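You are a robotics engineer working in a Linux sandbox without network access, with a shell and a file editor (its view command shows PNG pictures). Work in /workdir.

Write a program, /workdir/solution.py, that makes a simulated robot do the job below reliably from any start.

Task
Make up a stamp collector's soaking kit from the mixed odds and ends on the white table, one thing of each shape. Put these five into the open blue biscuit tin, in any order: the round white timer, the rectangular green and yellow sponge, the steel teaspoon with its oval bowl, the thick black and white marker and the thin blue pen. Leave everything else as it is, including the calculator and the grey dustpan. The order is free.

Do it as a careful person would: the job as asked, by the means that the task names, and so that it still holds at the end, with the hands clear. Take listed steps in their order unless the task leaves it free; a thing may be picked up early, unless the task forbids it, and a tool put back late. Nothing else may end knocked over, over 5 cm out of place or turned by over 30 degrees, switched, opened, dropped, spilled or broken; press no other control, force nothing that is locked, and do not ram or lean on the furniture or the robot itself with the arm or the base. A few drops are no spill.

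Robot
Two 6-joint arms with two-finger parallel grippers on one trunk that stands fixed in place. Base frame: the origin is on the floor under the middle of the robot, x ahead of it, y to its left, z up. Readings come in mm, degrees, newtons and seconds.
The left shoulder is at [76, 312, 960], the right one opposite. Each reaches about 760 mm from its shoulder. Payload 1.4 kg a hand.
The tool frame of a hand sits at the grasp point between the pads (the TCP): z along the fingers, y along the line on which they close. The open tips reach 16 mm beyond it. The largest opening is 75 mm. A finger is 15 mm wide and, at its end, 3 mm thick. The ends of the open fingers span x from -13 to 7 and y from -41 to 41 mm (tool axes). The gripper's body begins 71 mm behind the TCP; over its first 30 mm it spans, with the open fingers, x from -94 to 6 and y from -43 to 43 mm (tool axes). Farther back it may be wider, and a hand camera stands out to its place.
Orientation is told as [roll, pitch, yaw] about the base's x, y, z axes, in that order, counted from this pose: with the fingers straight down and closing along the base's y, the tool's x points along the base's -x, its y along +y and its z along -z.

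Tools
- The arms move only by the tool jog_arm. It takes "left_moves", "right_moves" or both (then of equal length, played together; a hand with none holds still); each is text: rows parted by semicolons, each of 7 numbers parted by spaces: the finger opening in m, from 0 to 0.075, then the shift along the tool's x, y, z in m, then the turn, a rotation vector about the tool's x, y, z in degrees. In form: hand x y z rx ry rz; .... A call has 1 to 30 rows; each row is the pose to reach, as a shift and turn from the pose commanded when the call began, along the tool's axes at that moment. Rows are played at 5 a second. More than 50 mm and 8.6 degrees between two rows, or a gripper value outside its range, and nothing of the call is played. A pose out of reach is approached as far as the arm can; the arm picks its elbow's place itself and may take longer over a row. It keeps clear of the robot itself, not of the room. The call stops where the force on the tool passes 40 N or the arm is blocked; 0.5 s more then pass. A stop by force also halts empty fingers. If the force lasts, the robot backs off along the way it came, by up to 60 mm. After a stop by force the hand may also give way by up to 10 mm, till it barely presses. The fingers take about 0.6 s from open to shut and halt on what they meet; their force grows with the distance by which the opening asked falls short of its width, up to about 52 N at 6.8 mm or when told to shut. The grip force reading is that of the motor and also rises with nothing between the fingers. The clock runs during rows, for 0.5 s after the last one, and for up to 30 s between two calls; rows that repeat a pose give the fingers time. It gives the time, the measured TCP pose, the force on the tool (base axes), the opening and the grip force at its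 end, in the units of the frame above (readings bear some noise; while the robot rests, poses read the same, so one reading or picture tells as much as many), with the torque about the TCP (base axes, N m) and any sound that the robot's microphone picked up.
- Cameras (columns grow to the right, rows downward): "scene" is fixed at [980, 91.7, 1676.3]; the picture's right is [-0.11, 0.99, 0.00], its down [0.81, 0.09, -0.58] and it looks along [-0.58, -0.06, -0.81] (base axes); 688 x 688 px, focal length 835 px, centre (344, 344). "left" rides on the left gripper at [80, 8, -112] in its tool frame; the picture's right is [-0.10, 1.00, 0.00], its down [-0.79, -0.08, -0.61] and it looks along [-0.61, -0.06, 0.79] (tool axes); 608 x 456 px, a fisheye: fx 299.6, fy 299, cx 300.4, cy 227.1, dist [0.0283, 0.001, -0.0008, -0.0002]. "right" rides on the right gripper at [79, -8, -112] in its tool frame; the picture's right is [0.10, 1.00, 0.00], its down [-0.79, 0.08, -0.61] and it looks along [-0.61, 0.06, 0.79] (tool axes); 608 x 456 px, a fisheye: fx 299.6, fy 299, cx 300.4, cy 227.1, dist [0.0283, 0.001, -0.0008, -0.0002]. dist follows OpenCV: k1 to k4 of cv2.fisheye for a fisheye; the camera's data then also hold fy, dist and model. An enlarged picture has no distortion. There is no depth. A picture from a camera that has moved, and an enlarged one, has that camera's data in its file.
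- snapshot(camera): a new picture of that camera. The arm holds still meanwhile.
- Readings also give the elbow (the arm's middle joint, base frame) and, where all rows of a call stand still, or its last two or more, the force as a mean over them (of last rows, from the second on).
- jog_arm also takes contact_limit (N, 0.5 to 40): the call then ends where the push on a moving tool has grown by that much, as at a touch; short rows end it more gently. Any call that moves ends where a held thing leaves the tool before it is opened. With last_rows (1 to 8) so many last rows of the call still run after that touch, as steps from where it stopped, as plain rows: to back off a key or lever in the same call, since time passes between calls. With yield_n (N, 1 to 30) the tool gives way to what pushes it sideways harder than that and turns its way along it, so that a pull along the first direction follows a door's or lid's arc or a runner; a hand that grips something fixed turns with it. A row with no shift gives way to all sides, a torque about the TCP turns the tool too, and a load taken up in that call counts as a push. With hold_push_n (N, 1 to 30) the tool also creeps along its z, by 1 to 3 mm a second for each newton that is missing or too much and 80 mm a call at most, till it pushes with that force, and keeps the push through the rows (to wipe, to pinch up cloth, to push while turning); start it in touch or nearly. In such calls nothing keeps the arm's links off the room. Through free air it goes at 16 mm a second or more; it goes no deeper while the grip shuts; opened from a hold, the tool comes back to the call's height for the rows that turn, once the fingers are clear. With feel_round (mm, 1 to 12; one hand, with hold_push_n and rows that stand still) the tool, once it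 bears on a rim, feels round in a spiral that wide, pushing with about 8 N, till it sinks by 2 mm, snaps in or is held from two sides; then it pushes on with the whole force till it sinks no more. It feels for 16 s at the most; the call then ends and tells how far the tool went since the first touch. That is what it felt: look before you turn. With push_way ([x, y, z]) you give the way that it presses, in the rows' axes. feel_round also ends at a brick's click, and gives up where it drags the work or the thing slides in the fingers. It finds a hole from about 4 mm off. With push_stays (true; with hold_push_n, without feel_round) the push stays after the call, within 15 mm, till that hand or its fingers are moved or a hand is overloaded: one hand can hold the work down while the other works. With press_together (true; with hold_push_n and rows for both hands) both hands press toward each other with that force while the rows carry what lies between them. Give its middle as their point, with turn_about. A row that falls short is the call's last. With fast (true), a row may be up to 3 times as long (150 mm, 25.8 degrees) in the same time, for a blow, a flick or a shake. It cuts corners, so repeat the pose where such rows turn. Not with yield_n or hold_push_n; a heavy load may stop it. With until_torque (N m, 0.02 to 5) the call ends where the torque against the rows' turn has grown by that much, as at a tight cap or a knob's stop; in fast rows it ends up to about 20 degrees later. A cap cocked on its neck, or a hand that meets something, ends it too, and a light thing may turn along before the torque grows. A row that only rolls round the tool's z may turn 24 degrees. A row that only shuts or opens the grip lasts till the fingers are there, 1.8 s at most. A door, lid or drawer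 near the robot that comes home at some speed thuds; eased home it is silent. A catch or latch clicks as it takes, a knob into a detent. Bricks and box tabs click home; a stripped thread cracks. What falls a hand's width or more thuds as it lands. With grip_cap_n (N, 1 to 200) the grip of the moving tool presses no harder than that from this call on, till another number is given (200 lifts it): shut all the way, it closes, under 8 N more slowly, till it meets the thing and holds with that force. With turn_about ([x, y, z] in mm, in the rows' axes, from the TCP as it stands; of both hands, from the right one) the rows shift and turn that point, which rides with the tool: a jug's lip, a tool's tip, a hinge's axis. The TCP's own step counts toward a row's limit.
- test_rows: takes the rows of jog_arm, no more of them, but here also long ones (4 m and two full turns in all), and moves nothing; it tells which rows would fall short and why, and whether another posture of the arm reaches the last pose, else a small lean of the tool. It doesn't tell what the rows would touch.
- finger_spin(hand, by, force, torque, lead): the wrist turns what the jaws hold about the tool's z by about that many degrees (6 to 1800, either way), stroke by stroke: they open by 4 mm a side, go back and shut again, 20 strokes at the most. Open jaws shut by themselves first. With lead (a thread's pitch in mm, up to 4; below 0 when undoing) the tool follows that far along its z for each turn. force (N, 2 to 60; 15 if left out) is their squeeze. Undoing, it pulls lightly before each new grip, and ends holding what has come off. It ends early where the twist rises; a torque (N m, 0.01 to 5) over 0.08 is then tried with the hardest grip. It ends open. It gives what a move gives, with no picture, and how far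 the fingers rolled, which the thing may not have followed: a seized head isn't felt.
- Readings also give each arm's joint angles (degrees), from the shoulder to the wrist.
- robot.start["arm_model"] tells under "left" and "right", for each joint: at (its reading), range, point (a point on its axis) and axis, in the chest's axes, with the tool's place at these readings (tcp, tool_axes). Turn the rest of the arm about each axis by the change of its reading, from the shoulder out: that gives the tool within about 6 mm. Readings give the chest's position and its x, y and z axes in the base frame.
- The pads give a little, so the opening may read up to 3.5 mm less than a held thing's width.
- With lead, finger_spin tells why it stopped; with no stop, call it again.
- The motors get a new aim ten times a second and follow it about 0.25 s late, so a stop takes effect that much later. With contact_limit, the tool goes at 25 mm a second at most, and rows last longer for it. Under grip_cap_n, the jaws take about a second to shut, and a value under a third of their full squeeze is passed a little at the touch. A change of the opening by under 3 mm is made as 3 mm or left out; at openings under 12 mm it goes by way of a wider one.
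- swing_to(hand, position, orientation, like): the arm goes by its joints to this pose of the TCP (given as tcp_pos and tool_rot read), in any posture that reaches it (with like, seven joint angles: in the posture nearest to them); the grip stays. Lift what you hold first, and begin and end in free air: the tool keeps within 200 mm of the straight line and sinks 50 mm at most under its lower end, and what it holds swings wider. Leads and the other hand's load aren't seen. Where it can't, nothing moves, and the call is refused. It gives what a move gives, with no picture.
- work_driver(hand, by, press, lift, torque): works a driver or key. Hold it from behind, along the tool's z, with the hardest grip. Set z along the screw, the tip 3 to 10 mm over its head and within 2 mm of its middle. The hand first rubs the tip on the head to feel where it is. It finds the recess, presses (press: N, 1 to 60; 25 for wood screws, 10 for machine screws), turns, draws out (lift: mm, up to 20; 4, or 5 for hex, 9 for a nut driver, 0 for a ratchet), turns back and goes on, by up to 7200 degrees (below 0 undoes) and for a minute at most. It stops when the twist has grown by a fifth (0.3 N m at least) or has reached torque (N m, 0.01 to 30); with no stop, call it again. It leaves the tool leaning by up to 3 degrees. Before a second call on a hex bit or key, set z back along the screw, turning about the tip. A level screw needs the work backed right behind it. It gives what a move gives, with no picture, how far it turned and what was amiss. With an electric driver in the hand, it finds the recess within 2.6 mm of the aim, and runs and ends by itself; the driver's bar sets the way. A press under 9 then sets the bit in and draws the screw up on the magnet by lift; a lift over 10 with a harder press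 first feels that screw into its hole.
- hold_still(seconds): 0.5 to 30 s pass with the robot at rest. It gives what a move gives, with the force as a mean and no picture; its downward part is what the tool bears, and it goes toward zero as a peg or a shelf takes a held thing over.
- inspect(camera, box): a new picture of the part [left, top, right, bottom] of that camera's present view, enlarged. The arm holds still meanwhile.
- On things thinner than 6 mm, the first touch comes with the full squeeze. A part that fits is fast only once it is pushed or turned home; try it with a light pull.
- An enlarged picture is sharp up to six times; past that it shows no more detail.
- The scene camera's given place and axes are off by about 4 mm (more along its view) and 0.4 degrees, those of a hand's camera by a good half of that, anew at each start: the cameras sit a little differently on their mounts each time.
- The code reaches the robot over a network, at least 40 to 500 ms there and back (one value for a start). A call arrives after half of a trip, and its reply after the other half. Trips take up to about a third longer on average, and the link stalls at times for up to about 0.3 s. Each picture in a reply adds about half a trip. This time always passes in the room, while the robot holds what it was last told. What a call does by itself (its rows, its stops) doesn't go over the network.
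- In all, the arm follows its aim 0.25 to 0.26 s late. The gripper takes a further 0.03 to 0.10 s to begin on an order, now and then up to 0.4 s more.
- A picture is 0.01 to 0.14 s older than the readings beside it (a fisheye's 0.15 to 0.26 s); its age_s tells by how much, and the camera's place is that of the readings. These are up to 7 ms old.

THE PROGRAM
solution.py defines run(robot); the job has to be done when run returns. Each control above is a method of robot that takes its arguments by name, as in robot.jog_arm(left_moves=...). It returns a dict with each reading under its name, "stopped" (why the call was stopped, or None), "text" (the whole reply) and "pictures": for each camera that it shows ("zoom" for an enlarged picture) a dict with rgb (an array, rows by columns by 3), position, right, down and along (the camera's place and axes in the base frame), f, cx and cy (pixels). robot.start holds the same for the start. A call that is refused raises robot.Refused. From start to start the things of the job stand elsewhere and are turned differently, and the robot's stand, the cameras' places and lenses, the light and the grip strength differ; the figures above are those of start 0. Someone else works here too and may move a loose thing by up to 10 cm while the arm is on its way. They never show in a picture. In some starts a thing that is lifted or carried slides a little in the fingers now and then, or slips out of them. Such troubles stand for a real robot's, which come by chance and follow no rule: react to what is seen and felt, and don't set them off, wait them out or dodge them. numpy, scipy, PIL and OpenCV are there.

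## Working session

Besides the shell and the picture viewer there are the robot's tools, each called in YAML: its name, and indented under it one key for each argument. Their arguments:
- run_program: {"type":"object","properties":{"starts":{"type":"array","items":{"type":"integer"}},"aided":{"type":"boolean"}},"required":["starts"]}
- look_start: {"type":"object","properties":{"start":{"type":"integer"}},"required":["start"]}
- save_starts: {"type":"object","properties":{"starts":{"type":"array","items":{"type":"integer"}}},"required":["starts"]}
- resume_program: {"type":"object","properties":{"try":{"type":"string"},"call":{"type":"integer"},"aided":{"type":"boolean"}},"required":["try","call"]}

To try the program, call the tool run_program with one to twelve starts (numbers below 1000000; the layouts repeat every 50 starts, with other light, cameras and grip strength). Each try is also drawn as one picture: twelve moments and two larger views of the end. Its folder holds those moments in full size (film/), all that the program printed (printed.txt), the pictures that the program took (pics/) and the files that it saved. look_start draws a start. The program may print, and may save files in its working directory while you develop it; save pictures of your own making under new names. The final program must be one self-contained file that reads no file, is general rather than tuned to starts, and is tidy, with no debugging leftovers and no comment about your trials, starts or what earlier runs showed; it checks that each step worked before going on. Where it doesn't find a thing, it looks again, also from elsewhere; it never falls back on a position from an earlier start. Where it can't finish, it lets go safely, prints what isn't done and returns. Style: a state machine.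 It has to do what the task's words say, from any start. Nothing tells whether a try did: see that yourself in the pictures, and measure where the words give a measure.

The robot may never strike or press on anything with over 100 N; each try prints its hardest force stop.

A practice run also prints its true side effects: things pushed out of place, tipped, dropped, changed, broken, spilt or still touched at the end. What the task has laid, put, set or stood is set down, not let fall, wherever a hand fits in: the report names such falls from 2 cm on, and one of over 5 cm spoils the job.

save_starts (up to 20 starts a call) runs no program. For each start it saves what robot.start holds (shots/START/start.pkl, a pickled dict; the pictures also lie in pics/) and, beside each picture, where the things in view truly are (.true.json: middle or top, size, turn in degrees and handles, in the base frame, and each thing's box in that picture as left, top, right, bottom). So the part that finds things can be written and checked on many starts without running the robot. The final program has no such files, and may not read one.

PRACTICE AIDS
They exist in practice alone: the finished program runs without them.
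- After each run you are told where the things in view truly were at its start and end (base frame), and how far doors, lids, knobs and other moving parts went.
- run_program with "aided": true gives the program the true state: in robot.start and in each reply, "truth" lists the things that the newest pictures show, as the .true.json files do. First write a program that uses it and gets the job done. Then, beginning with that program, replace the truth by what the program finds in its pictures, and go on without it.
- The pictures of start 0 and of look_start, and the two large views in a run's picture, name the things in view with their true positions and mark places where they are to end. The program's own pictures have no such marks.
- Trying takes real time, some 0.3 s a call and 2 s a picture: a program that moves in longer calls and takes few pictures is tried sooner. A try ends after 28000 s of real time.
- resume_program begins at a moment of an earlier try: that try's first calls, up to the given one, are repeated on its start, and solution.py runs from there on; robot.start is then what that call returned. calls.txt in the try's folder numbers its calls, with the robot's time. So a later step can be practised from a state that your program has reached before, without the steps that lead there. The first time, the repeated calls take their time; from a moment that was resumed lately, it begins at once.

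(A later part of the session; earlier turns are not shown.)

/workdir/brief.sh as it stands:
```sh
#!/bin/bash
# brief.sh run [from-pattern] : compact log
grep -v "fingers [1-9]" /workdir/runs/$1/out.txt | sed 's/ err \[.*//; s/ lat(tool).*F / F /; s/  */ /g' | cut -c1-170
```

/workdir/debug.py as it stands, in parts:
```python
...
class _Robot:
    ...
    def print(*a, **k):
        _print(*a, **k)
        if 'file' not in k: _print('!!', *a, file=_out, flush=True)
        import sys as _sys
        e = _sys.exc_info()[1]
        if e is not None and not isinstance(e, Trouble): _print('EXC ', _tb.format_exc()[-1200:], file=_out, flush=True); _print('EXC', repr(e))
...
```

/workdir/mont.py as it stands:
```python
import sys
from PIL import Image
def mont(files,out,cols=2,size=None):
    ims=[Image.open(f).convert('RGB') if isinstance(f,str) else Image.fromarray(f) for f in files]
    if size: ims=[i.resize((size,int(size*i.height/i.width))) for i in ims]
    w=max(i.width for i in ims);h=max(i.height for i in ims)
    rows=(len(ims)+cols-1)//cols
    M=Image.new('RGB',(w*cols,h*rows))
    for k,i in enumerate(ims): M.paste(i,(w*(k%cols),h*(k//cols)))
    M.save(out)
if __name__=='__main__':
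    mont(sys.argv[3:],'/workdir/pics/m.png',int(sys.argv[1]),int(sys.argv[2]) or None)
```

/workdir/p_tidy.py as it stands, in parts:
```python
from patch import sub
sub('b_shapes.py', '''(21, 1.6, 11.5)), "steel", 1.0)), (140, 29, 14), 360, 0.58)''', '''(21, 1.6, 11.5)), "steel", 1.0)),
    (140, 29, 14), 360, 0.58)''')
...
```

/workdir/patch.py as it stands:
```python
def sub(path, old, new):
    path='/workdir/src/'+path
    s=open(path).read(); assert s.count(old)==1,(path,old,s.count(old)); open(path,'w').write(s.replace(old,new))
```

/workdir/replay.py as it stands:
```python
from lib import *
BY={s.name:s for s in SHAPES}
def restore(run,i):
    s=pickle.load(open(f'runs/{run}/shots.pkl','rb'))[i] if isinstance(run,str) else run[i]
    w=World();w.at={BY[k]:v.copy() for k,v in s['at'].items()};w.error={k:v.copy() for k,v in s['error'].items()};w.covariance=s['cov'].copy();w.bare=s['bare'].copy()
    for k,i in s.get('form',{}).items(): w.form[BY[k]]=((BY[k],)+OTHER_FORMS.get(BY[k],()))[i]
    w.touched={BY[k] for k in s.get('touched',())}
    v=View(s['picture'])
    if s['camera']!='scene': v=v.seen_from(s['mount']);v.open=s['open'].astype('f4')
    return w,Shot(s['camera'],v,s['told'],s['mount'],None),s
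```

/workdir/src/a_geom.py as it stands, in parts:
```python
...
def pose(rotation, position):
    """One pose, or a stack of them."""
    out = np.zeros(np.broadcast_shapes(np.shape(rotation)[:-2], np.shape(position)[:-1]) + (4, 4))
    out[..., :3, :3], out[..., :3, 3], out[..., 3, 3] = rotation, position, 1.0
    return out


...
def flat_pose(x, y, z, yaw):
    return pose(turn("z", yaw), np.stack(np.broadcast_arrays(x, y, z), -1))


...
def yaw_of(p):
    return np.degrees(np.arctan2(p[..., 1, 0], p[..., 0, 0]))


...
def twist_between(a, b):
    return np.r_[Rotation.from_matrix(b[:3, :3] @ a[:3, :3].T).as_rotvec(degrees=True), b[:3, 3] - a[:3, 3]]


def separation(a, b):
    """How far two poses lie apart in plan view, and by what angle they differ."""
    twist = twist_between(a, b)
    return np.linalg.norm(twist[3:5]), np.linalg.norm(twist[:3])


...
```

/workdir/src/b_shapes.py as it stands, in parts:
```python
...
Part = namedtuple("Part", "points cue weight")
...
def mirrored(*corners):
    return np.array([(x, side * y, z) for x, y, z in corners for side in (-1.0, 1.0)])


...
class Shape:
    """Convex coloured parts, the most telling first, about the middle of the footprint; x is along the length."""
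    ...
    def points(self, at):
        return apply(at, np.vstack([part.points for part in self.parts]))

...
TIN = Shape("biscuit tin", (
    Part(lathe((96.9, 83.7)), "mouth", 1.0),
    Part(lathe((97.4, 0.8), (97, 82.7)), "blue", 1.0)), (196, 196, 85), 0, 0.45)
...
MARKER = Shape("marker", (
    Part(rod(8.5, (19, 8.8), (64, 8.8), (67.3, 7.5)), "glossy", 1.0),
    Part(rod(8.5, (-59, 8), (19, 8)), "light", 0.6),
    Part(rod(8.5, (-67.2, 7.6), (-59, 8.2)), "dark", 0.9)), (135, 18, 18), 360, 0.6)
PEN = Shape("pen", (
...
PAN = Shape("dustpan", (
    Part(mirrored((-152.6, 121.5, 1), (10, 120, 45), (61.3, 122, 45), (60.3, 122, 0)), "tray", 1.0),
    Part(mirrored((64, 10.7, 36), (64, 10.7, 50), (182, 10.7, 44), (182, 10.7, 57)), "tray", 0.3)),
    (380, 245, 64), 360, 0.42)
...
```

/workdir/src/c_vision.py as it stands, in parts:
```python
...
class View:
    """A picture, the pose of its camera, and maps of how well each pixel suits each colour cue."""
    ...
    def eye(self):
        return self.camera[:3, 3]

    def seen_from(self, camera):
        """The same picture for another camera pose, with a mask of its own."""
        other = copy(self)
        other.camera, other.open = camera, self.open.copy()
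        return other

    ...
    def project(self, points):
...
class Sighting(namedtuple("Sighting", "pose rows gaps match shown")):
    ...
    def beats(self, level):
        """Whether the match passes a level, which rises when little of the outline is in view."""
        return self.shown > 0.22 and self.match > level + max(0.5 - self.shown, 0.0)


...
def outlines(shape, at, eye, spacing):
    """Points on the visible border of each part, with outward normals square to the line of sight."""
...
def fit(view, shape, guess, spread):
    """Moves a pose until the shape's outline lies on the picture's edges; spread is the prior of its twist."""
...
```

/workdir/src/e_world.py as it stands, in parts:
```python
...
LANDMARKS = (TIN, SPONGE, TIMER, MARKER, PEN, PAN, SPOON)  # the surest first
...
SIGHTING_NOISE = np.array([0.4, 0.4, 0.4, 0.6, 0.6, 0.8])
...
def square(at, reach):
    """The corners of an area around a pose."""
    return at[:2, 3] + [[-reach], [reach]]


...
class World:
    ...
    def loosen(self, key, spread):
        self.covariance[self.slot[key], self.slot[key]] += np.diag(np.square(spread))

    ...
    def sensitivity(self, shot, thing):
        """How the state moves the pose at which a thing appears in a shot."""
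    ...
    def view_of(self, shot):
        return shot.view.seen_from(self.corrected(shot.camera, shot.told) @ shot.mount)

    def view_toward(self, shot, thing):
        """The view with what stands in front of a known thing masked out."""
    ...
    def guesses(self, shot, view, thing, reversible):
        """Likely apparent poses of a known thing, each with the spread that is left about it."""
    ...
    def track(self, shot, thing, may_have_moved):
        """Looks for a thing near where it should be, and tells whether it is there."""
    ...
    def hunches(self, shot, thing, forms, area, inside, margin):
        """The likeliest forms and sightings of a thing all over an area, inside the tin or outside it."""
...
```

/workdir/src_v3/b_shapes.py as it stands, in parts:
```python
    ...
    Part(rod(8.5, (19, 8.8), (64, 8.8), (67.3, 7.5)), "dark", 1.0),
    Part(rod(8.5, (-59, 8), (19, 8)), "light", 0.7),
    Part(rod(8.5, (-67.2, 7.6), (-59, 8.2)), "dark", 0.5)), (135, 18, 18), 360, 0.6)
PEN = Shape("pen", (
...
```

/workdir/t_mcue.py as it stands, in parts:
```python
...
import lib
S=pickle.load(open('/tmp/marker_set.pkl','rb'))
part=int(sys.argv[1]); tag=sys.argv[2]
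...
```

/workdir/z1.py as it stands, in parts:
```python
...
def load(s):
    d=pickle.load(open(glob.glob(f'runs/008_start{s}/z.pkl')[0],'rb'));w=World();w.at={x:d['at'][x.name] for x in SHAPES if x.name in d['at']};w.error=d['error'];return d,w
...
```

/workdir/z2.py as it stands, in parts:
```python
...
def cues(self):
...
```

```bash
cd /workdir && python3 - <<'EOF'
from patch import sub
sub('b_shapes.py','''(19, 8)), "light", 0.6),''','''(19, 8)), "light", 0.7),''')
sub('b_shapes.py','''(-59, 8.2)), "dark", 0.9)),''','''(-59, 8.2)), "dark", 0.5)),''')
EOF
cat > t_mview2.py <<'EOF'
from replay import *
from mont import mont
S=pickle.load(open('/tmp/marker_set.pkl','rb'))
ims=[]
for k in map(int,sys.argv[1:]):
    s=S[k]; w,sh,_=restore(S,k); v=w.view_of(sh)
    at=s['true']@pose(np.eye(3),[0,1.2,0]); w.at.pop(MARKER,None)
    H=w.hunches(sh,MARKER,(MARKER,),square(at,110),False,-0.45)
    K=2; im=cv2.resize(v.picture['rgb'],None,fx=K,fy=K,interpolation=cv2.INTER_CUBIC)
    px=v.project(MARKER.points(at)); c=(px.min(0)+px.max(0))/2
    ok=lambda h: separation(h.pose,at)[0]<28 and separation(h.pose,at)[1]<25
    for sel,col in ((ok,(0,255,0)),(lambda h: not ok(h),(255,0,0))):
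        hs=[h for _,h in H if sel(h)]
        if hs:
            for part,p,n in outlines(MARKER,hs[0].pose,v.eye,2.0):
                for u,vv in v.project(p): cv2.circle(im,(int(round((u+.5)*K-.5)),int(round((vv+.5)*K-.5))),1,col if part.cue!='light' else (col[0],col[1],255),-1)
            print(k,col,'%.2f'%hs[0].match,twist_between(at,hs[0].pose))
    x0,y0=np.clip((c*K-240).astype(int),0,np.array(im.shape[1::-1])-480)
    im=im[y0:y0+480,x0:x0+480].copy(); cv2.putText(im,'%d'%(k),(4,20),0,.7,(255,255,0),2); ims.append(im)
mont(ims,'pics/m.png',4)
EOF
python3 t_mview2.py 307 301 147 274 278 277 43 23
```

```text
307 (0, 255, 0) 0.79 [-1.1  0.6  0.2 -1.5 -7.6 -0.7]
307 (255, 0, 0) 0.76 [ -0.1   0.1 179.8 -20.6 -38.9  -1.7]
301 (0, 255, 0) 0.81 [-0.8  0.6 -0.4 -2.2 -5.6  0.3]
301 (255, 0, 0) 0.74 [ -0.3  -0.6 179.3 -21.  -36.   -1.3]
147 (255, 0, 0) 0.74 [  -0.7   -2.3 -179.5  -25.9  -45.8   -3.6]
274 (255, 0, 0) 0.54 [ -0.9  -0.8 179.7 -18.4  -8.2  -2.3]
278 (255, 0, 0) 0.54 [  -0.3   -0.5 -179.8  -45.9  -41.6   -2.4]
277 (255, 0, 0) 0.51 [  0.    0.  179.7 -19.6 -11.2  -2.2]
43 (0, 255, 0) 0.73 [-0.9  1.3  0.8  5.2 -6.9 -0. ]
43 (255, 0, 0) 0.66 [   0.1    0.2 -179.5  -25.9  -29.2   -0.7]
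23 (255, 0, 0) 0.28 [  -0.    -1.7 -179.3   56.9 -106.    -3.5]
```

View /workdir/pics/m.png

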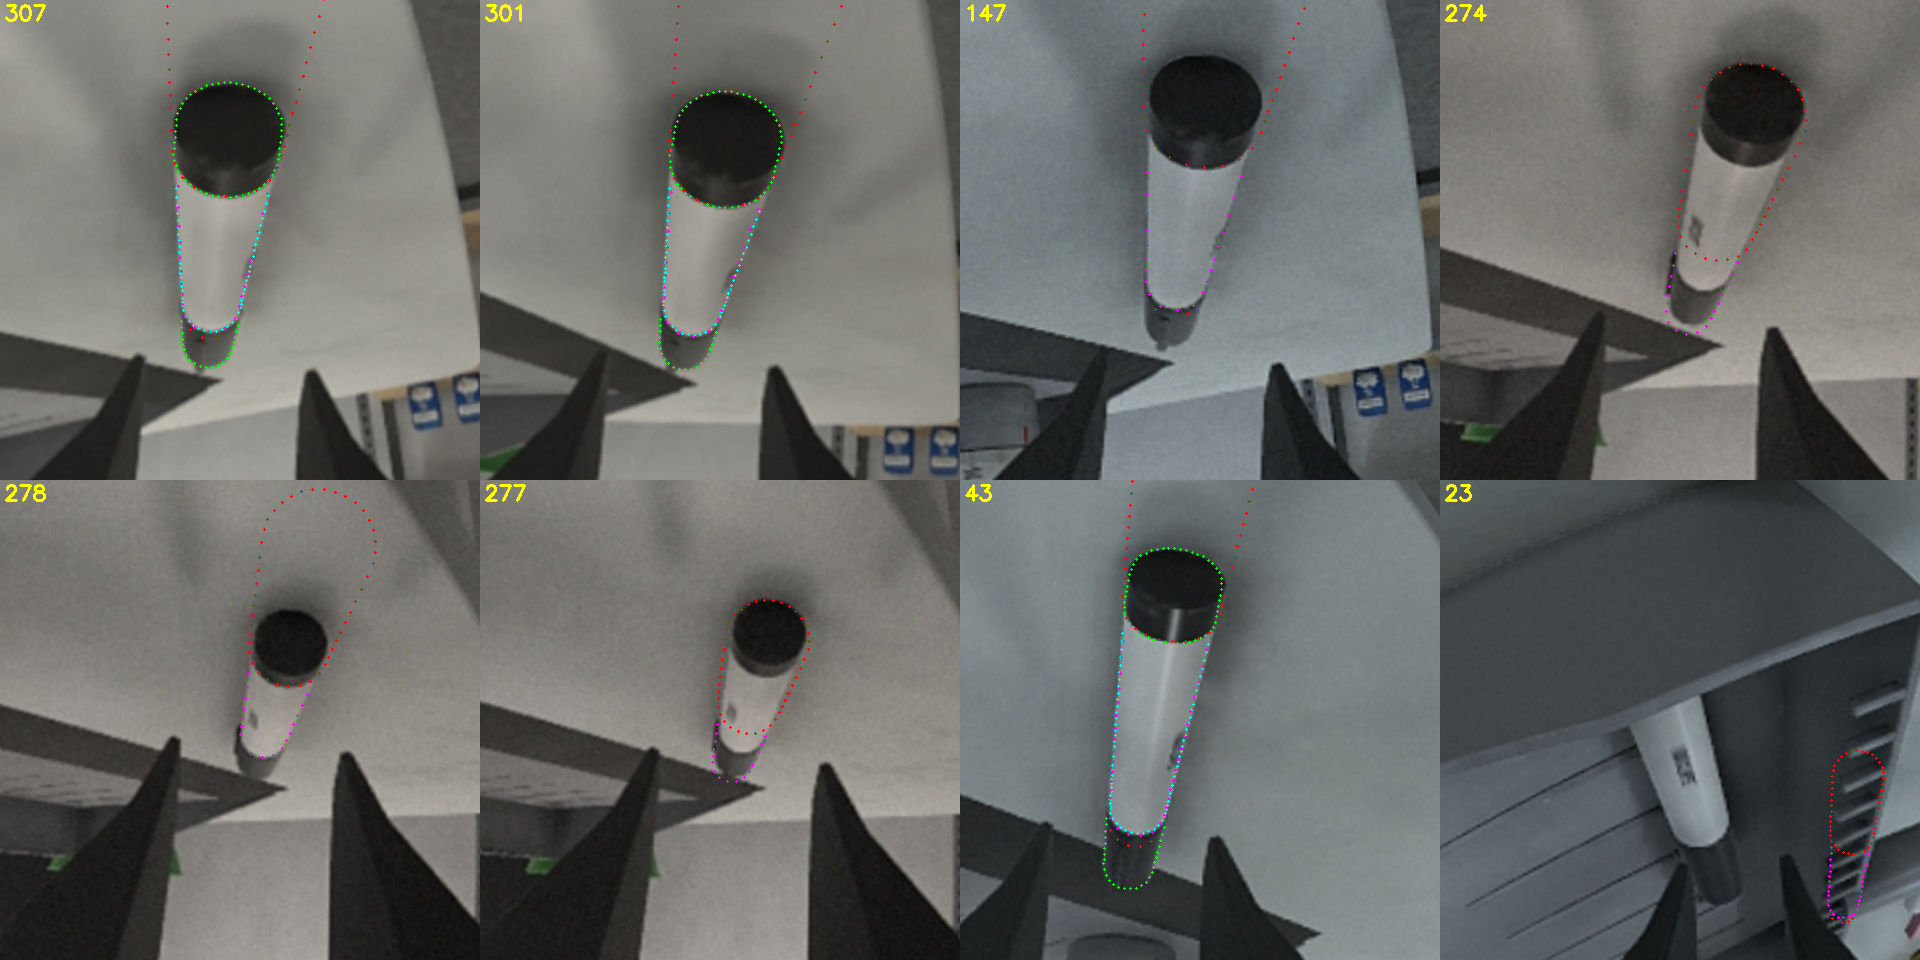

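```bash
cd /workdir && ./brief.sh 053_start195 | awk '/look#3[0-9]/{p=1} p' | grep -v "travel miss" | head -150
```

```text
 look#30 left +bisc0.73/0.6 +mark0.97/1.0 -dust0.65/0.6
[218] AIM marker
 lower 19/16 6/10 5/7 4/5 4/4 5/4 -> left 0.4 F [-7.5, 0.8, 1.2] at [702. 172. 801.]
 look#31 left +mark0.86/1.0 +dust0.68/0.6
 look#32 left +mark0.81/1.0 +dust0.73/0.6
 look#33 left +mark0.73/1.0 +dust0.77/0.6
[230] GRIP marker
 lower 1/0 -3/8 0/9 13/8 4/4 1/4 -1/4 -> left 3.8 F [11.8, -1.2, 2.0] at [693. 173. 777.]
 STOP stopped in row 1 (left hand): the held thing left the tool; the commanded pose is now the measured one | time_s: 327.8 left_tcp_pos: [700.7, 180.1, 770.2] left_tool
!! grip, marker: the left arm was stopped: stopped in row 1 (left hand): the held thing left the tool; the commanded pose is now the measured one
[240] RECOVER marker
 fingers 0.0 -> 0.0 force 42.8 moved [-0.3 -0.5 -0.5]
 look#34 left +bisc0.89/0.9 -dust0.82/0.7 -mark0.38/0.8
[246] CHOOSE marker
[246] SEARCH marker
 reloc marker [746. 167. 754.] was None 0.72/1.0 zoom
 look#35 scene +bisc0.73/1.0 +spon0.94/0.7 +time0.84/1.0 +pen0.92/0.9 +dust0.81/0.7 +teas0.62/1.0 +mark0.72/1.0
[249] CHOOSE marker
 grip marker left cost 16.6 RELAY xyz [732. 169. 773.] post [ 54. -4. -81.] slack 23 bank 52 open 29 standoff 32
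[249] APPROACH marker
 look#36 left +bisc0.81/0.2 +time0.86/0.5 +mark0.87/1.0 -dust0.74/0.6
[252] AIM marker
 lower 9/16 14/14 10/8 2/4 5/4 5/3 -> left -1.6 F [-1.6, 1.4, 1.9] at [706. 179. 817.]
 look#37 left +time0.95/0.4 +mark0.65/0.9 -dust0.78/0.5
[259] REACH_IN marker
 lower 12/8 3/4 -0/4 5/4 -> left 0.7 F [0.2, -0.7, 1.0] at [707. 179. 798.]
 lower 11/8 1/1 2/3 3/3 2/2 -> left 0.3 F [-10.0, 2.1, 1.7] at [731. 170. 779.]
 lower 3/2 2/2 1/1 -> left -10.5 F [-9.0, 2.2, 2.4] at [739. 167. 773.]
 fingers 0.0 -> 0.0 force 5.7 moved [ 1.5 -1.2 2. ]
[275] LIFT marker
!! lift, marker: not held: the fingers stand at 0 mm
[275] RECOVER marker
 fingers 0.0 -> 0.0 force 5.9 moved [ 0. 0.1 -0.2]
 reloc marker [760. 164. 750.] was None 0.91/1.0 
 look#38 left +bisc0.80/0.3 +time0.72/0.4 -dust0.81/0.6 +mark0.91/1.0
[281] CHOOSE marker
!! choose, marker: no way to grip it and to lay it down
[281] RECOVER marker
 reloc marker [759. 165. 750.] was None 0.91/1.0 
 look#39 left +bisc0.80/0.3 +time0.75/0.4 -dust0.83/0.6 +mark0.91/1.0
[286] CHOOSE marker
!! choose, marker: no way to grip it and to lay it down
[286] RECOVER marker
 reloc marker [758. 165. 750.] was None 0.91/1.0 
 look#40 left +bisc0.81/0.3 +time0.79/0.4 -dust0.83/0.6 +mark0.91/1.0
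[291] CHOOSE marker
!! choose, marker: no way to grip it and to lay it down
[291] RECOVER marker
 reloc marker [757. 165. 750.] was None 0.92/1.0 
 look#41 left +bisc0.82/0.3 +time0.78/0.4 -dust0.82/0.6 +mark0.92/1.0
[296] CHOOSE marker
 grip marker left cost 27.1 RELAY xyz [741. 167. 768.] post [ 60. 4. -82.] slack 28 bank 60 open 29 standoff 32
[296] APPROACH marker
 look#42 left +time0.63/0.7 +mark0.90/1.0 -dust0.83/0.6
[298] AIM marker
 lower 2/16 15/16 9/16 19/16 22/15 7/6 4/4 2/4 2/3 2/2 -> left -0.5 F [-5.2, 1.0, 1.5] at [711. 168. 814.]
 look#43 left +mark0.92/0.9 +dust0.89/0.5
 look#44 left +mark0.75/0.9 +dust0.88/0.5
[311] REACH_IN marker
 lower 7/8 3/5 4/4 1/4 7/4 -> left -2.6 F [-5.9, 0.3, 0.4] at [708. 171. 791.]
 lower 6/4 3/2 3/2 4/1 -2/-2 -> left -0.8 F [2.0, -1.3, 0.2] at [737. 165. 777.]
 lower 0/2 4/3 1/1 1/1 -> left -6.8 F [2.9, -0.9, -0.1] at [743. 165. 773.]
 fingers 0.0 -> 0.0 force 0.1 moved [0.7 0.5 0.3]
[329] LIFT marker
!! lift, marker: not held: the fingers stand at 0 mm
[329] RECOVER marker
 fingers 0.0 -> 0.0 force 0.0 moved [ 0. 0.2 -0.3]
 reloc marker [772. 155. 754.] was None 0.91/0.9 
 look#45 left +time0.61/0.7 +dust0.86/0.6 +mark0.92/0.9
[336] CHOOSE marker
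 grip marker left cost 21.7 RELAY xyz [754. 175. 772.] post [ 62. -10. -83.] slack 2 bank 60 open 29 standoff 32
[336] APPROACH marker
 look#46 left +bisc0.79/0.2 +time0.94/0.5 +mark0.77/0.9 -dust0.62/0.7
[339] AIM marker
 lower 23/0 -10/15 16/16 15/13 14/7 2/4 -1/2 1/3 2/2 -> left 0.3 F [3.6, -0.9, 1.3] at [723. 198. 814.]
 look#47 left +mark0.83/0.9 -dust0.55/0.7
[349] REACH_IN marker
 lower 11/9 9/4 2/2 -> left -0.2 F [-4.8, 1.1, 2.7] at [722. 198. 792.]
 lower 2/6 10/7 -1/0 2/3 2/2 -> left 0.2 F [-7.6, 2.1, 1.9] at [748. 187. 778.]
 lower 5/2 1/-1 -0/-1 -> left -10.5 F [-15.3, 3.5, 4.7] at [756. 183. 772.]
 fingers 0.0 -> 14.8 force 28.7 moved [ 0.6 -0.7 1.4]
[364] LIFT marker
 held [ 0. -0.1 0.3 4.2 0.5 3.1] match 0.97 shown 0.60 n 9 gap 14.5
 look#48 left +time0.95/0.7 -dust0.69/0.5
[366] CARRY marker
 held [-0. -0.4 -0.1 -0.1 0.1 1.2] match 0.92 shown 0.60 n 9 gap 14.5
 look#49 left +bisc0.87/0.9 +time0.72/0.5 +dust1.00/0.3
 held [0. 0. 0. 0. 0. 0.] match 0.58 shown 0.61 n 9 gap 14.5
 look#50 left +time0.89/0.8 +dust0.63/0.3
 place cost 2.3 fall 0 RELAY xyz [476. 100. 773.] post [ 5. 21. 75.] slack 56
[373] SET_DOWN marker
 lower 2/9 4/8 6/6 4/4 4/4 4/4 3/4 2/2 -> left -6.4 F [-7.6, 5.5, 1.4] at [476. 99. 766.]
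[383] VERIFY marker
 look#51 left +time0.89/0.7 +mark0.79/1.0 +dust0.80/0.5
[387] CHOOSE marker
 grip marker right cost 1.0 TIN xyz [479. 113. 765.] post [46. 5. 5.] slack 82 bank 0 open 38 standoff 0
[389] APPROACH marker
 reloc marker [461. 119. 742.] was [483. 118. 745.] 0.86/1.0 
 look#52 right +time0.64/0.6 +mark0.86/1.0 +dust0.71/0.9
[391] AIM marker
 lower -0/0 14/16 8/13 11/10 7/5 3/4 2/3 3/2 -> left -1.6 F [-0.6, -0.6, 1.5] at [472. 109. 791.]
 reloc marker [445. 78. 748.] was [477. 114. 748.] 0.64/0.6 zoom
 look#53 right +time0.77/0.4 +mark0.66/0.6 +dust0.62/0.9
!! aim, marker: it has moved
[401] RECOVER marker
 look#54 right +mark0.65/0.4 +dust0.69/1.0
[407] CHOOSE marker
 grip marker right cost 1.0 TIN xyz [444. 77. 765.] post [46. 5. 5.] slack 126 bank 0 open 38 standoff 0
[407] APPROACH marker
 look#55 right +time0.74/0.9 +mark0.49/0.8 +dust0.72/0.9
[409] AIM marker
 lower -15/0 17/16 12/16 17/16 9/10 10/7 3/4 5/4 -> left -0.7 F [-0.3, 1.5, 2.8] at [447. 79. 792.]
 look#56 right +time0.76/0.7 +mark0.49/1.0 +dust0.58/0.8
 look#57 right -time0.70/0.7 +mark0.50/1.0 +dust0.60/0.8
 look#58 right +time0.75/0.7 +mark0.51/1.0 +dust0.61/0.8
[422] GRIP marker
 lower 10/10 4/6 2/5 6/4 7/4 -2/2 2/3 0/2 -> left -3.1 F [-3.7, -2.8, 3.0] at [448. 83. 762.]
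 fingers 0.0 -> 15.9 force 27.9 moved [ 0.2 -0.2 -0.1]
[431] LIFT marker
 held [0. 0. 0. 0. 0. 0.] match 0.29 shown 0.70 n 9 gap 15.9
 look#59 right +time0.75/0.6 +dust0.58/0.9
[434] CARRY marker
 held [0. 0. 0. 0. 0. 0.] match 0.36 shown 0.52 n 9 gap 15.8
 look#60 right +bisc0.83/0.5 +spon0.87/1.0 +pen0.99/0.8 +dust0.56/0.5 +teas0.80/0.5
 place cost 4.2 fall 13 [ 2. -38. 0.] xyz [ 695. -161. 782.] post [47. -7. 9.] slack 19
[437] SET_DOWN marker
 lower 31/16 1/16 2/16 -12/-24 -> left 77.0 F [-9.4, -3.0, -1.1] at [ 695. -163. 859.]
!! set_down, marker: the hand met something 77 mm early
[441] RECOVER marker
 fingers 0.0 -> 15.8 force 26.4 moved [-0. 0. 0.3]
[442] CARRY marker
 held [0. 0. 0. 0. 0. 0.] match 0.41 shown 0.52 n 9 gap 15.8
 look#61 right +bisc0.83/0.5 +spon0.87/1.0 +pen0.98/0.8 +dust0.53/0.5 +teas0.79/0.5
 place cost 4.2 fall 13 [ 2. -38. 0.] xyz [ 695. -161. 782.] post [47. -7. 9.] slack 21
[445] SET_DOWN marker
 lower 27/16 6/16 2/16 -0/16 -8/-34 -> left 71.4 F [-17.3, -4.7, -1.5] at [ 689. -164. 854.]
!! set_down, marker: the hand met something 71 mm early
[450] RECOVER marker
 fingers 0.0 -> 15.8 force 26.4 moved [-0.8 0.5 -0.3]
[451] CARRY marker
 held [0. 0. 0. 0. 0. 0.] match 0.32 shown 0.69 n 9 gap 15.8
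 look#62 right +bisc0.84/0.9
 place cost 0.0 fall 0 RELAY xyz [ 591. -306. 765.] post [46. 1. 1.] slack 146
[454] SET_DOWN marker
 lower -2/0 3/16 18/15 10/8 3/4 1/4 3/4 0/4 0/4 -> left 3.3 F [-6.4, 0.6, 5.5] at [ 593. -306. 768.]
[465] VERIFY marker
 look#63 right +bisc0.91/0.7 +mark0.52/1.0
[469] CHOOSE marker
 grip timer right cost 1.0 TIN xyz [521. -28. 771.] post [46. 0. 0.] slack 147 bank 0 open 75 standoff 0
[469] APPROACH timer
```

```bash
cd /workdir && cat > t_pan.py <<'EOF'
from replay import *
from mont import mont
run=sys.argv[1]; S=pickle.load(open(f'runs/{run}/shots.pkl','rb')); ims=[]
for i in map(int,sys.argv[2:]):
    w,sh,s=restore(S,i)
    for t in LANDMARKS[:5]:
        if t in w.at: w.track(sh,t,t.name in s['wanted'])
    view=w.view_toward(sh,PAN)
    best=max((fit(view,PAN,*g) for g in w.guesses(sh,view,PAN,False)),key=lambda s:s.merit)
    q,rows=np.linalg.qr(best.rows)
    surprise=q.T@best.gaps-rows@twist_between(best.pose,w.at[PAN]); model=rows@w.sensitivity(sh,PAN)
    expected=model@w.covariance@model.T+rows*SIGHTING_NOISE**2@rows.T+np.eye(len(rows))
    print(i,'%.2f'%best.match,'gate %.0f'%(surprise@np.linalg.solve(expected,surprise)),twist_between(w.at[PAN],best.pose),'sd pan',np.sqrt(np.diag(w.covariance)[w.slot[PAN]]),'sd cam',np.sqrt(np.diag(w.covariance)[w.slot[sh.camera]]),w.at[PAN][:3,3])
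    im=view.picture['rgb'].copy(); im=np.clip(im*1.4,0,255).astype('u1')
    for at,col in ((w.at[PAN],(255,0,0)),(best.pose,(0,255,0))):
        for part,p,n in outlines(PAN,at,view.eye,2.0):
            for u,v in np.clip(view.project(p),-9,2000): cv2.circle(im,(int(u),int(v)),1,col,-1)
    ims.append(im)
mont(ims,'pics/m.png',3)
EOF
python3 t_pan.py 053_start195 30 34 36 38 42 46
```

```text
30 0.65 gate 101 [-1.   5.   0.1  8.   6.5 -0.8] sd pan [0.5 0.4 0.4 2.6 2.5 1. ] sd cam [0.4 0.7 0.4 2.8 2.5 1.7] [697.5 167.6 749. ]
34 0.82 gate 42 [ 0.1  4.  -0.4 11.5  1.   4.9] sd pan [0.4 0.4 2.  8.4 8.4 0.8] sd cam [0.4 0.5 0.5 3.5 2.8 2.1] [697.1 168.  745.6]
36 0.74 gate 162 [-0.1  6.4  0.2 14.7 -3.3  2.9] sd pan [0.3 0.3 0.5 2.6 2.4 0.8] sd cam [0.5 0.5 0.4 3.1 2.5 2. ] [694.4 167.  745.2]
38 0.81 gate 87 [-0.4  7.   0.1 15.6 -3.9  0.8] sd pan [ 0.3  0.3  2.9 11.6 11.6  0.8] sd cam [0.7 0.5 1.  5.9 3.1 3.2] [694.4 167.  745.2]
42 0.83 gate 43 [-0.9  6.1  1.  11.4 -6.9 -0.8] sd pan [ 0.3  0.3  4.5 18.1 18.   0.8] sd cam [0.8 1.1 1.5 7.2 4.6 2.2] [694.4 167.  745.3]
46 0.62 gate 94 [-0.1  5.4 -0.8  0.  -5.6  0.4] sd pan [0.3 0.3 1.  4.  3.  0.7] sd cam [0.4 0.4 0.7 4.7 2.9 1.7] [717.4 161.4 745. ]
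```

View /workdir/pics/m.png

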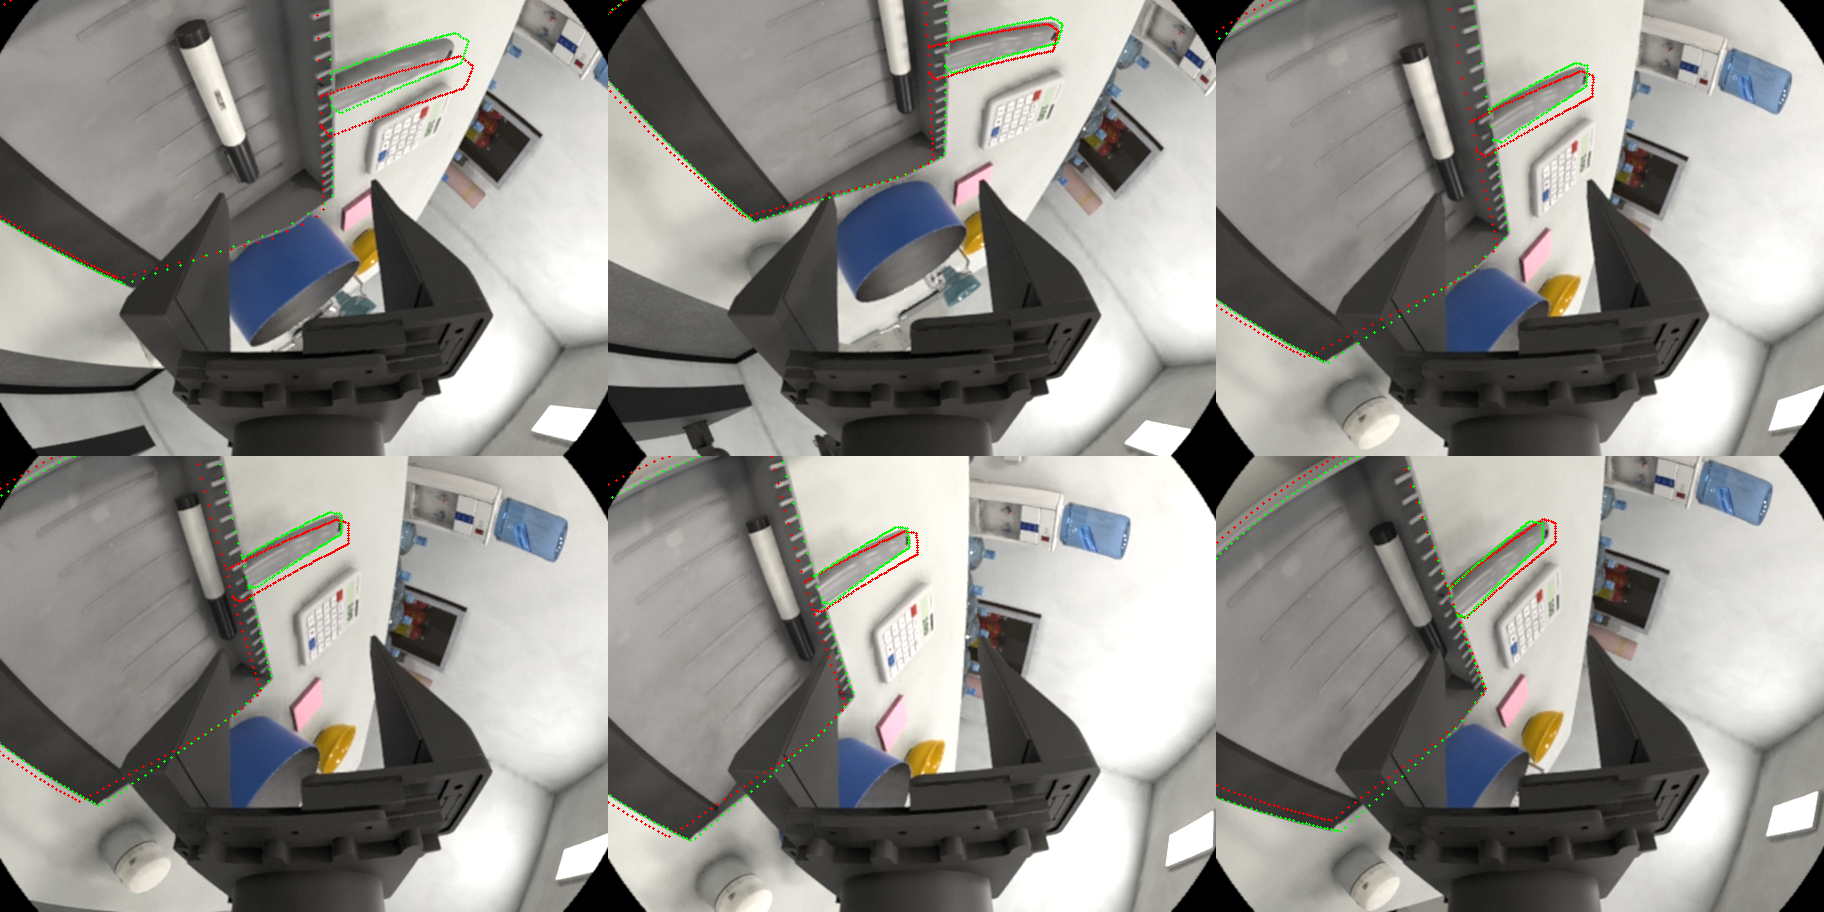

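```bash
cd /workdir && python3 - <<'EOF'
import json
for s in (0,45,37):
    for c in ('scene','left'):
        for t in json.load(open(f'/workdir/shots/{s}/pics/000_{c}.true.json'))['things']:
            if t['name']=='dustpan' and c=='scene': print(s,t)
EOF
cat > mk_pan_set.py <<'EOF'
from replay import *
import random
out=[]; random.seed(1)
for f in sorted(glob.glob('runs/04[267]*/shots.pkl')+glob.glob('runs/053*/shots.pkl')):
    S=pickle.load(open(f,'rb')); run=f.split('/')[1]; got=0
    idx=list(range(len(S))); random.shuffle(idx)
    for i in idx:
        s=S[i]
        if s['camera']=='scene' or 'dustpan' not in s['at'] or 'biscuit tin' not in s['at']: continue
        if np.linalg.norm(s['told'][:2,3]-s['at']['dustpan'][:2,3])>(170 if got<2 else 330): continue
        w,sh,_=restore(S,i)
        w.loosen(sh.camera,(1,1,1,3,3,3))
        seen=[t for t in LANDMARKS[:5] if t in w.at and w.track(sh,t,False)]
        if len(seen)<2 or TIN not in seen: continue
        v=w.view_toward(sh,PAN)
        g=fit(v,PAN,w.at[PAN],np.array([2,2,3,10,10,3.]))
        if not g.beats(.55) or g.shown<.45: continue
        out.append(dict(run=run,i=i,picture=v.picture,camera=v.camera,open=v.open>.5,at=w.at[PAN],z=w.at[TIN][2,3],sd=np.sqrt(np.diag(w.covariance)[w.slot[sh.camera]])))
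        got+=1
        if got>=3: break
print(len(out)); pickle.dump(out,open('/tmp/pan_set.pkl','wb'))
EOF
time python3 mk_pan_set.py
```

```text
123
real	0m52.396s
user	0m44.458s
sys	0m2.376s
```

```bash
cd /workdir && python3 - <<'EOF'
import json,glob
for s in (0,45):
    for f in glob.glob(f'/workdir/shots/{s}/pics/*.true.json'):
        for t in json.load(open(f))['things']:
            if 'dust' in t['name']: print(s,f[-16:],t)
EOF
cat > t_panfit.py <<'EOF'
from replay import *
S=pickle.load(open('/tmp/pan_set.pkl','rb'))
V=[]
for s in S[::2]:
    v=View(s['picture']); v=v.seen_from(s['camera']); v.open=s['open'].astype('f4'); v.cues={'tray':v.cues['tray']}; v.picture={k:x for k,x in v.picture.items() if k!='rgb'}
    V.append((v,flat_pose(*s['at'][:2,3],s['z'],yaw_of(s['at']))))
del S
def make(p):
    return Shape("dustpan",(Part(mirrored((p[0],p[1],1),(p[2],p[3],p[4]),(p[5],p[6],p[7]),(p[8],p[6],0)),"tray",1.0),
       Part(mirrored((64,p[9],p[10]),(64,p[9],p[11]),(p[12],p[9],p[13]),(p[12],p[9],p[14])),"tray",.3)),(380,245,64),360,.42)
p=np.array([-152.6,121.5,10,120,45,61.3,122,45,60.3,10.7,36,50,182,44,57.])
poses=[a for _,a in V]
def score(p,keep=False):
    sh=make(p); m=[]
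    for k,(v,a) in enumerate(V):
        g=fit(v,sh,poses[k] if not keep else a,np.array([.15,.15,3,10,10,.4])); m.append(g.match)
        if keep: poses[k]=flat_pose(*g.pose[:2,3],a[2,3],yaw_of(g.pose))
    return np.mean(m)
def tilt(p):
    sh=make(p); T=[]
    for v,a in V:
        g=fit(v,sh,a,np.array([3,3,3,10,10,5.])); T.append(np.r_[twist_between(a,g.pose),g.match])
    T=np.array(T); return T.mean(0).round(2).tolist(),T.std(0).round(2).tolist()
print(len(V),tilt(p),flush=True)
best=score(p,True); best=score(p); print(best,flush=True)
for step in (4,2,1):
    for j in range(1,len(p)):
        for sgn in (1,-1):
            moved=False
            while True:
                q=p.copy(); q[j]+=sgn*step*(3 if j in(2,12) else .5 if j in (1,3,6,9) else 1); sc=score(q)
                if sc>best+5e-4: p,best,moved=q,sc,True
                else: break
            if moved: break
    score(p,True); best=score(p); print(step,'%.3f'%best,p.tolist(),flush=True)
print(tilt(p))
EOF
time python3 t_panfit.py
```

```text
62 ([-0.08, -0.75, 0.53, 0.93, -1.05, -1.82, 0.75], [0.5, 1.11, 1.17, 2.74, 2.49, 1.26, 0.08])
0.6764709064423869
4 0.824 [-152.6, 117.5, 10.0, 120.0, 45.0, 61.3, 122.0, 45.0, 60.3, 8.7, 32.0, 50.0, 170.0, 44.0, 57.0]
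2 0.832 [-152.6, 118.5, 10.0, 120.0, 45.0, 61.3, 122.0, 45.0, 60.3, 8.7, 32.0, 50.0, 176.0, 44.0, 57.0]
1 0.834 [-152.6, 118.0, 10.0, 120.0, 45.0, 61.3, 122.0, 45.0, 60.3, 8.7, 32.0, 50.0, 176.0, 44.0, 57.0]
([-0.08, -0.22, 0.29, 0.46, -0.79, -0.96, 0.86], [0.52, 0.76, 1.0, 2.81, 3.46, 1.17, 0.13])
real	1m44.476s
user	1m39.929s
sys	0m0.476s
```

```bash
cd /workdir && python3 - <<'EOF'
from patch import sub
sub('b_shapes.py','''mirrored((-152.6, 121.5, 1), (10, 120, 45)''','''mirrored((-152.6, 118, 1), (10, 120, 45)''')
sub('b_shapes.py','''mirrored((64, 10.7, 36), (64, 10.7, 50), (182, 10.7, 44), (182, 10.7, 57))''','''mirrored((64, 8.7, 32), (64, 8.7, 50), (176, 8.7, 44), (176, 8.7, 57))''')
EOF
python3 t_pan.py 053_start195 30 34 36 38 42 46; python3 - <<'EOF'
import sys; sys.path.insert(0,'/workdir')
from replay import *
S=pickle.load(open('/workdir/runs/053_start195/shots.pkl','rb'))
for i,s in enumerate(S[:50]):
    if 'dustpan' in s['at']:
        a=s['at']['dustpan']; print(i,s['camera'],a[:3,3],Rotation.from_matrix(a[:3,:3]).as_euler('xyz',degrees=True),'tin',s['at']['biscuit tin'][:3,3],Rotation.from_matrix(s['at']['biscuit tin'][:3,:3]).as_euler('xyz',degrees=True))
EOF
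```

```text
30 0.81 gate 110 [-1.3  5.7  0.3  8.5  4.1 -2. ] sd pan [0.5 0.4 0.4 2.6 2.5 1. ] sd cam [0.4 0.7 0.4 2.8 2.5 1.7] [697.5 167.6 749. ]
34 0.96 gate 45 [-0.   4.1 -0.2 11.6  0.5  5.2] sd pan [0.4 0.4 2.  8.4 8.4 0.8] sd cam [0.4 0.5 0.5 3.5 2.8 2.1] [697.1 168.  745.6]
36 0.89 gate 131 [-0.   5.2  0.7 13.3 -1.7  3.6] sd pan [0.3 0.3 0.5 2.6 2.4 0.8] sd cam [0.5 0.5 0.4 3.1 2.5 2. ] [694.4 167.  745.2]
38 0.96 gate 63 [-0.3  5.8  0.4 14.5 -1.8  2.2] sd pan [ 0.3  0.3  2.9 11.6 11.6  0.8] sd cam [0.7 0.5 1.  5.9 3.1 3.2] [694.4 167.  745.2]
42 0.95 gate 31 [-0.5  5.2  1.4 10.3 -5.4  0.7] sd pan [ 0.3  0.3  4.5 18.1 18.   0.8] sd cam [0.8 1.1 1.5 7.2 4.6 2.2] [694.4 167.  745.3]
46 0.67 gate 76 [-0.1  5.  -0.6 -0.4 -4.   0.9] sd pan [0.3 0.3 1.  4.  3.  0.7] sd cam [0.4 0.4 0.7 4.7 2.9 1.7] [717.4 161.4 745. ]
1 right [691.  171.  748.6] [-0.  -6.  -0.1] tin [ 688.  -123.3  750.1] [-0.2  0.4  3. ]
2 left [698.2 171.  748.6] [-0.  -6.2 -0. ] tin [ 695.8 -123.3  750.2] [-0.2  0.2  3. ]
3 right [698.2 171.  748.6] [-0.  -6.2 -0. ] tin [ 695.8 -123.3  750.2] [-0.2  0.2  3. ]
4 right [695.4 170.8 748.5] [-0.1 -6.1 -0.2] tin [ 691.8 -123.8  749.8] [-0.5  0.4  3.1]
5 right [692.9 171.5 748.5] [-0.1 -6.1 -0.3] tin [ 688.5 -122.9  749.7] [-0.4  0.3  3.3]
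6 right [692.2 171.5 748.5] [-0.1 -6.1 -0.3] tin [ 687.8 -122.8  749.9] [-0.3  0.4  3.5]
7 right [692.2 171.5 748.5] [-0.1 -6.  -0.3] tin [ 687.8 -122.9  749.9] [-0.3  0.4  3.3]
8 right [692.6 170.6 748.5] [-0.1 -6.1 -0.4] tin [ 687.5 -123.8  749.9] [-0.3  0.3  3.3]
9 right [693.1 170.9 748.5] [-0.1 -6.1 -0.4] tin [ 688.1 -123.5  750. ] [-0.4  0.3  3.2]
10 right [693.3 170.7 748.5] [-0.  -6.2 -0.5] tin [ 686.8 -124.4  750. ] [-0.5  0.6  3.5]
11 right [693.4 170.7 748.5] [-0.  -6.2 -0.5] tin [ 686.9 -124.3  750.1] [-0.5  0.6  3.5]
12 right [693.4 170.5 748.5] [-0.1 -6.2 -0.5] tin [ 687.  -124.5  750.2] [-0.6  0.5  3.4]
13 right [693.7 170.3 748.4] [-0.1 -6.2 -0.5] tin [ 687.2 -124.6  750.2] [-0.6  0.5  3.7]
14 left [693.4 170.6 748.4] [-0.1 -6.2 -0.5] tin [ 687.  -124.3  750.1] [-0.5  0.5  4. ]
15 left [694.6 170.2 748.4] [-0.1 -6.2 -0.5] tin [ 688.1 -124.5  750. ] [-0.6  0.6  4.4]
16 left [695.2 170.1 749. ] [-0.  -6.6 -0.7] tin [ 688.1 -124.4  749.8] [-0.6  0.7  4.4]
17 left [695.3 170.1 749. ] [-0.  -6.6 -0.7] tin [ 688.1 -124.4  749.8] [-0.6  0.7  4.4]
18 left [695.7 169.3 749. ] [-0.  -6.6 -0.7] tin [ 688.7 -125.1  749.8] [-0.6  0.7  4.4]
19 left [695.6 169.3 749. ] [-0.  -6.6 -0.7] tin [ 688.6 -125.1  749.8] [-0.6  0.7  4.4]
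20 right [696.  168.4 749. ] [-0.  -6.7 -0.7] tin [ 689.1 -126.   749.8] [-0.6  0.6  4.3]
21 right [696.  168.3 749. ] [-0.  -6.7 -0.7] tin [ 689.1 -126.1  749.8] [-0.6  0.6  4.4]
22 right [696.  168.2 749. ] [-0.  -6.7 -0.7] tin [ 689.1 -126.1  749.8] [-0.6  0.6  4.5]
23 right [696.  168.3 749. ] [-0.  -6.7 -0.7] tin [ 689.1 -126.1  749.8] [-0.6  0.6  4.5]
24 right [696.3 168.3 749. ] [-0.  -6.7 -0.7] tin [ 689.5 -126.2  749.7] [-0.7  0.6  4.8]
25 left [696.4 168.2 749. ] [-0.  -6.7 -0.7] tin [ 689.6 -126.3  749.7] [-0.7  0.6  4.8]
26 left [696.8 168.  749. ] [-0.  -6.7 -0.7] tin [ 689.9 -126.4  749.7] [-0.7  0.5  4.7]
27 left [696.8 168.  749. ] [-0.  -6.7 -0.7] tin [ 689.9 -126.4  749.7] [-0.7  0.5  4.8]
28 left [696.8 168.  749. ] [-0.  -6.7 -0.7] tin [ 689.9 -126.4  749.7] [-0.7  0.5  4.9]
29 left [697.7 167.8 749. ] [-0.  -6.8 -0.7] tin [ 690.6 -126.5  749.6] [-0.7  0.5  4.6]
30 left [697.5 167.7 749. ] [-0.  -6.7 -0.7] tin [ 690.4 -126.6  749.6] [-0.7  0.5  4.6]
31 left [697.5 167.6 749. ] [-0.  -6.8 -0.7] tin [ 690.4 -126.8  749.6] [-0.7  0.5  4.6]
32 left [697.4 167.9 747.4] [-0.4 -6.5 -0.3] tin [ 690.5 -126.9  749.7] [-0.6  0.5  4.6]
33 left [697.4 167.8 746.3] [-0.4 -6.4 -0.3] tin [ 690.5 -126.9  749.8] [-0.6  0.4  4.6]
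34 left [697.4 167.8 745.7] [-0.4 -6.3 -0.2] tin [ 690.5 -126.9  749.8] [-0.5  0.4  4.6]
35 scene [697.1 168.  745.6] [-0.5 -5.8 -0.2] tin [ 690.5 -126.8  749.9] [-0.5  0.3  4.6]
36 left [694.4 167.  745.2] [-0.4 -6.3 -0.5] tin [ 689.9 -126.8  750.1] [-0.5  0.2  4.7]
37 left [694.4 167.  745.2] [-0.4 -6.3 -0.5] tin [ 689.9 -126.8  750.2] [-0.5  0.2  4.7]
38 left [694.4 167.  745.2] [-0.4 -6.3 -0.5] tin [ 690.  -126.8  750.2] [-0.5  0.1  4.7]
39 left [694.4 167.  745.2] [-0.4 -6.3 -0.5] tin [ 690.  -126.8  750.2] [-0.5  0.1  4.7]
40 left [694.4 167.  745.3] [-0.4 -6.3 -0.5] tin [ 690.  -126.7  750.2] [-0.5  0.1  4.7]
41 left [694.4 167.  745.3] [-0.4 -6.3 -0.5] tin [ 690.  -126.7  750.2] [-0.5  0.1  4.7]
42 left [694.5 167.  745.3] [-0.4 -6.3 -0.5] tin [ 690.  -126.7  750.2] [-0.5  0.1  4.7]
43 left [694.4 167.  745.3] [-0.4 -6.3 -0.5] tin [ 690.  -126.7  750.2] [-0.5  0.1  4.7]
44 left [704.3 165.1 744.6] [-0.3 -6.2 -0.1] tin [ 689.8 -126.7  750.1] [-0.5  0.2  4.8]
45 left [705.  164.5 744.5] [-0.3 -6.1  0.3] tin [ 689.8 -126.7  750.1] [-0.5  0.2  4.8]
46 left [723.1 151.9 744.9] [-0.7 -5.8  1.5] tin [ 689.6 -126.7  750. ] [-0.5  0.2  4.7]
47 left [717.4 161.4 745. ] [-0.4 -5.4  2.6] tin [ 689.6 -126.8  750.3] [-0.5  0.   4.8]
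48 left [717.4 161.4 745. ] [-0.4 -5.3  2.6] tin [ 689.6 -126.8  750.3] [-0.5  0.1  4.8]
49 left [717.8 161.6 745. ] [-0.4 -5.3  2.5] tin [ 689.6 -126.8  750.3] [-0.5  0.   4.8]
```

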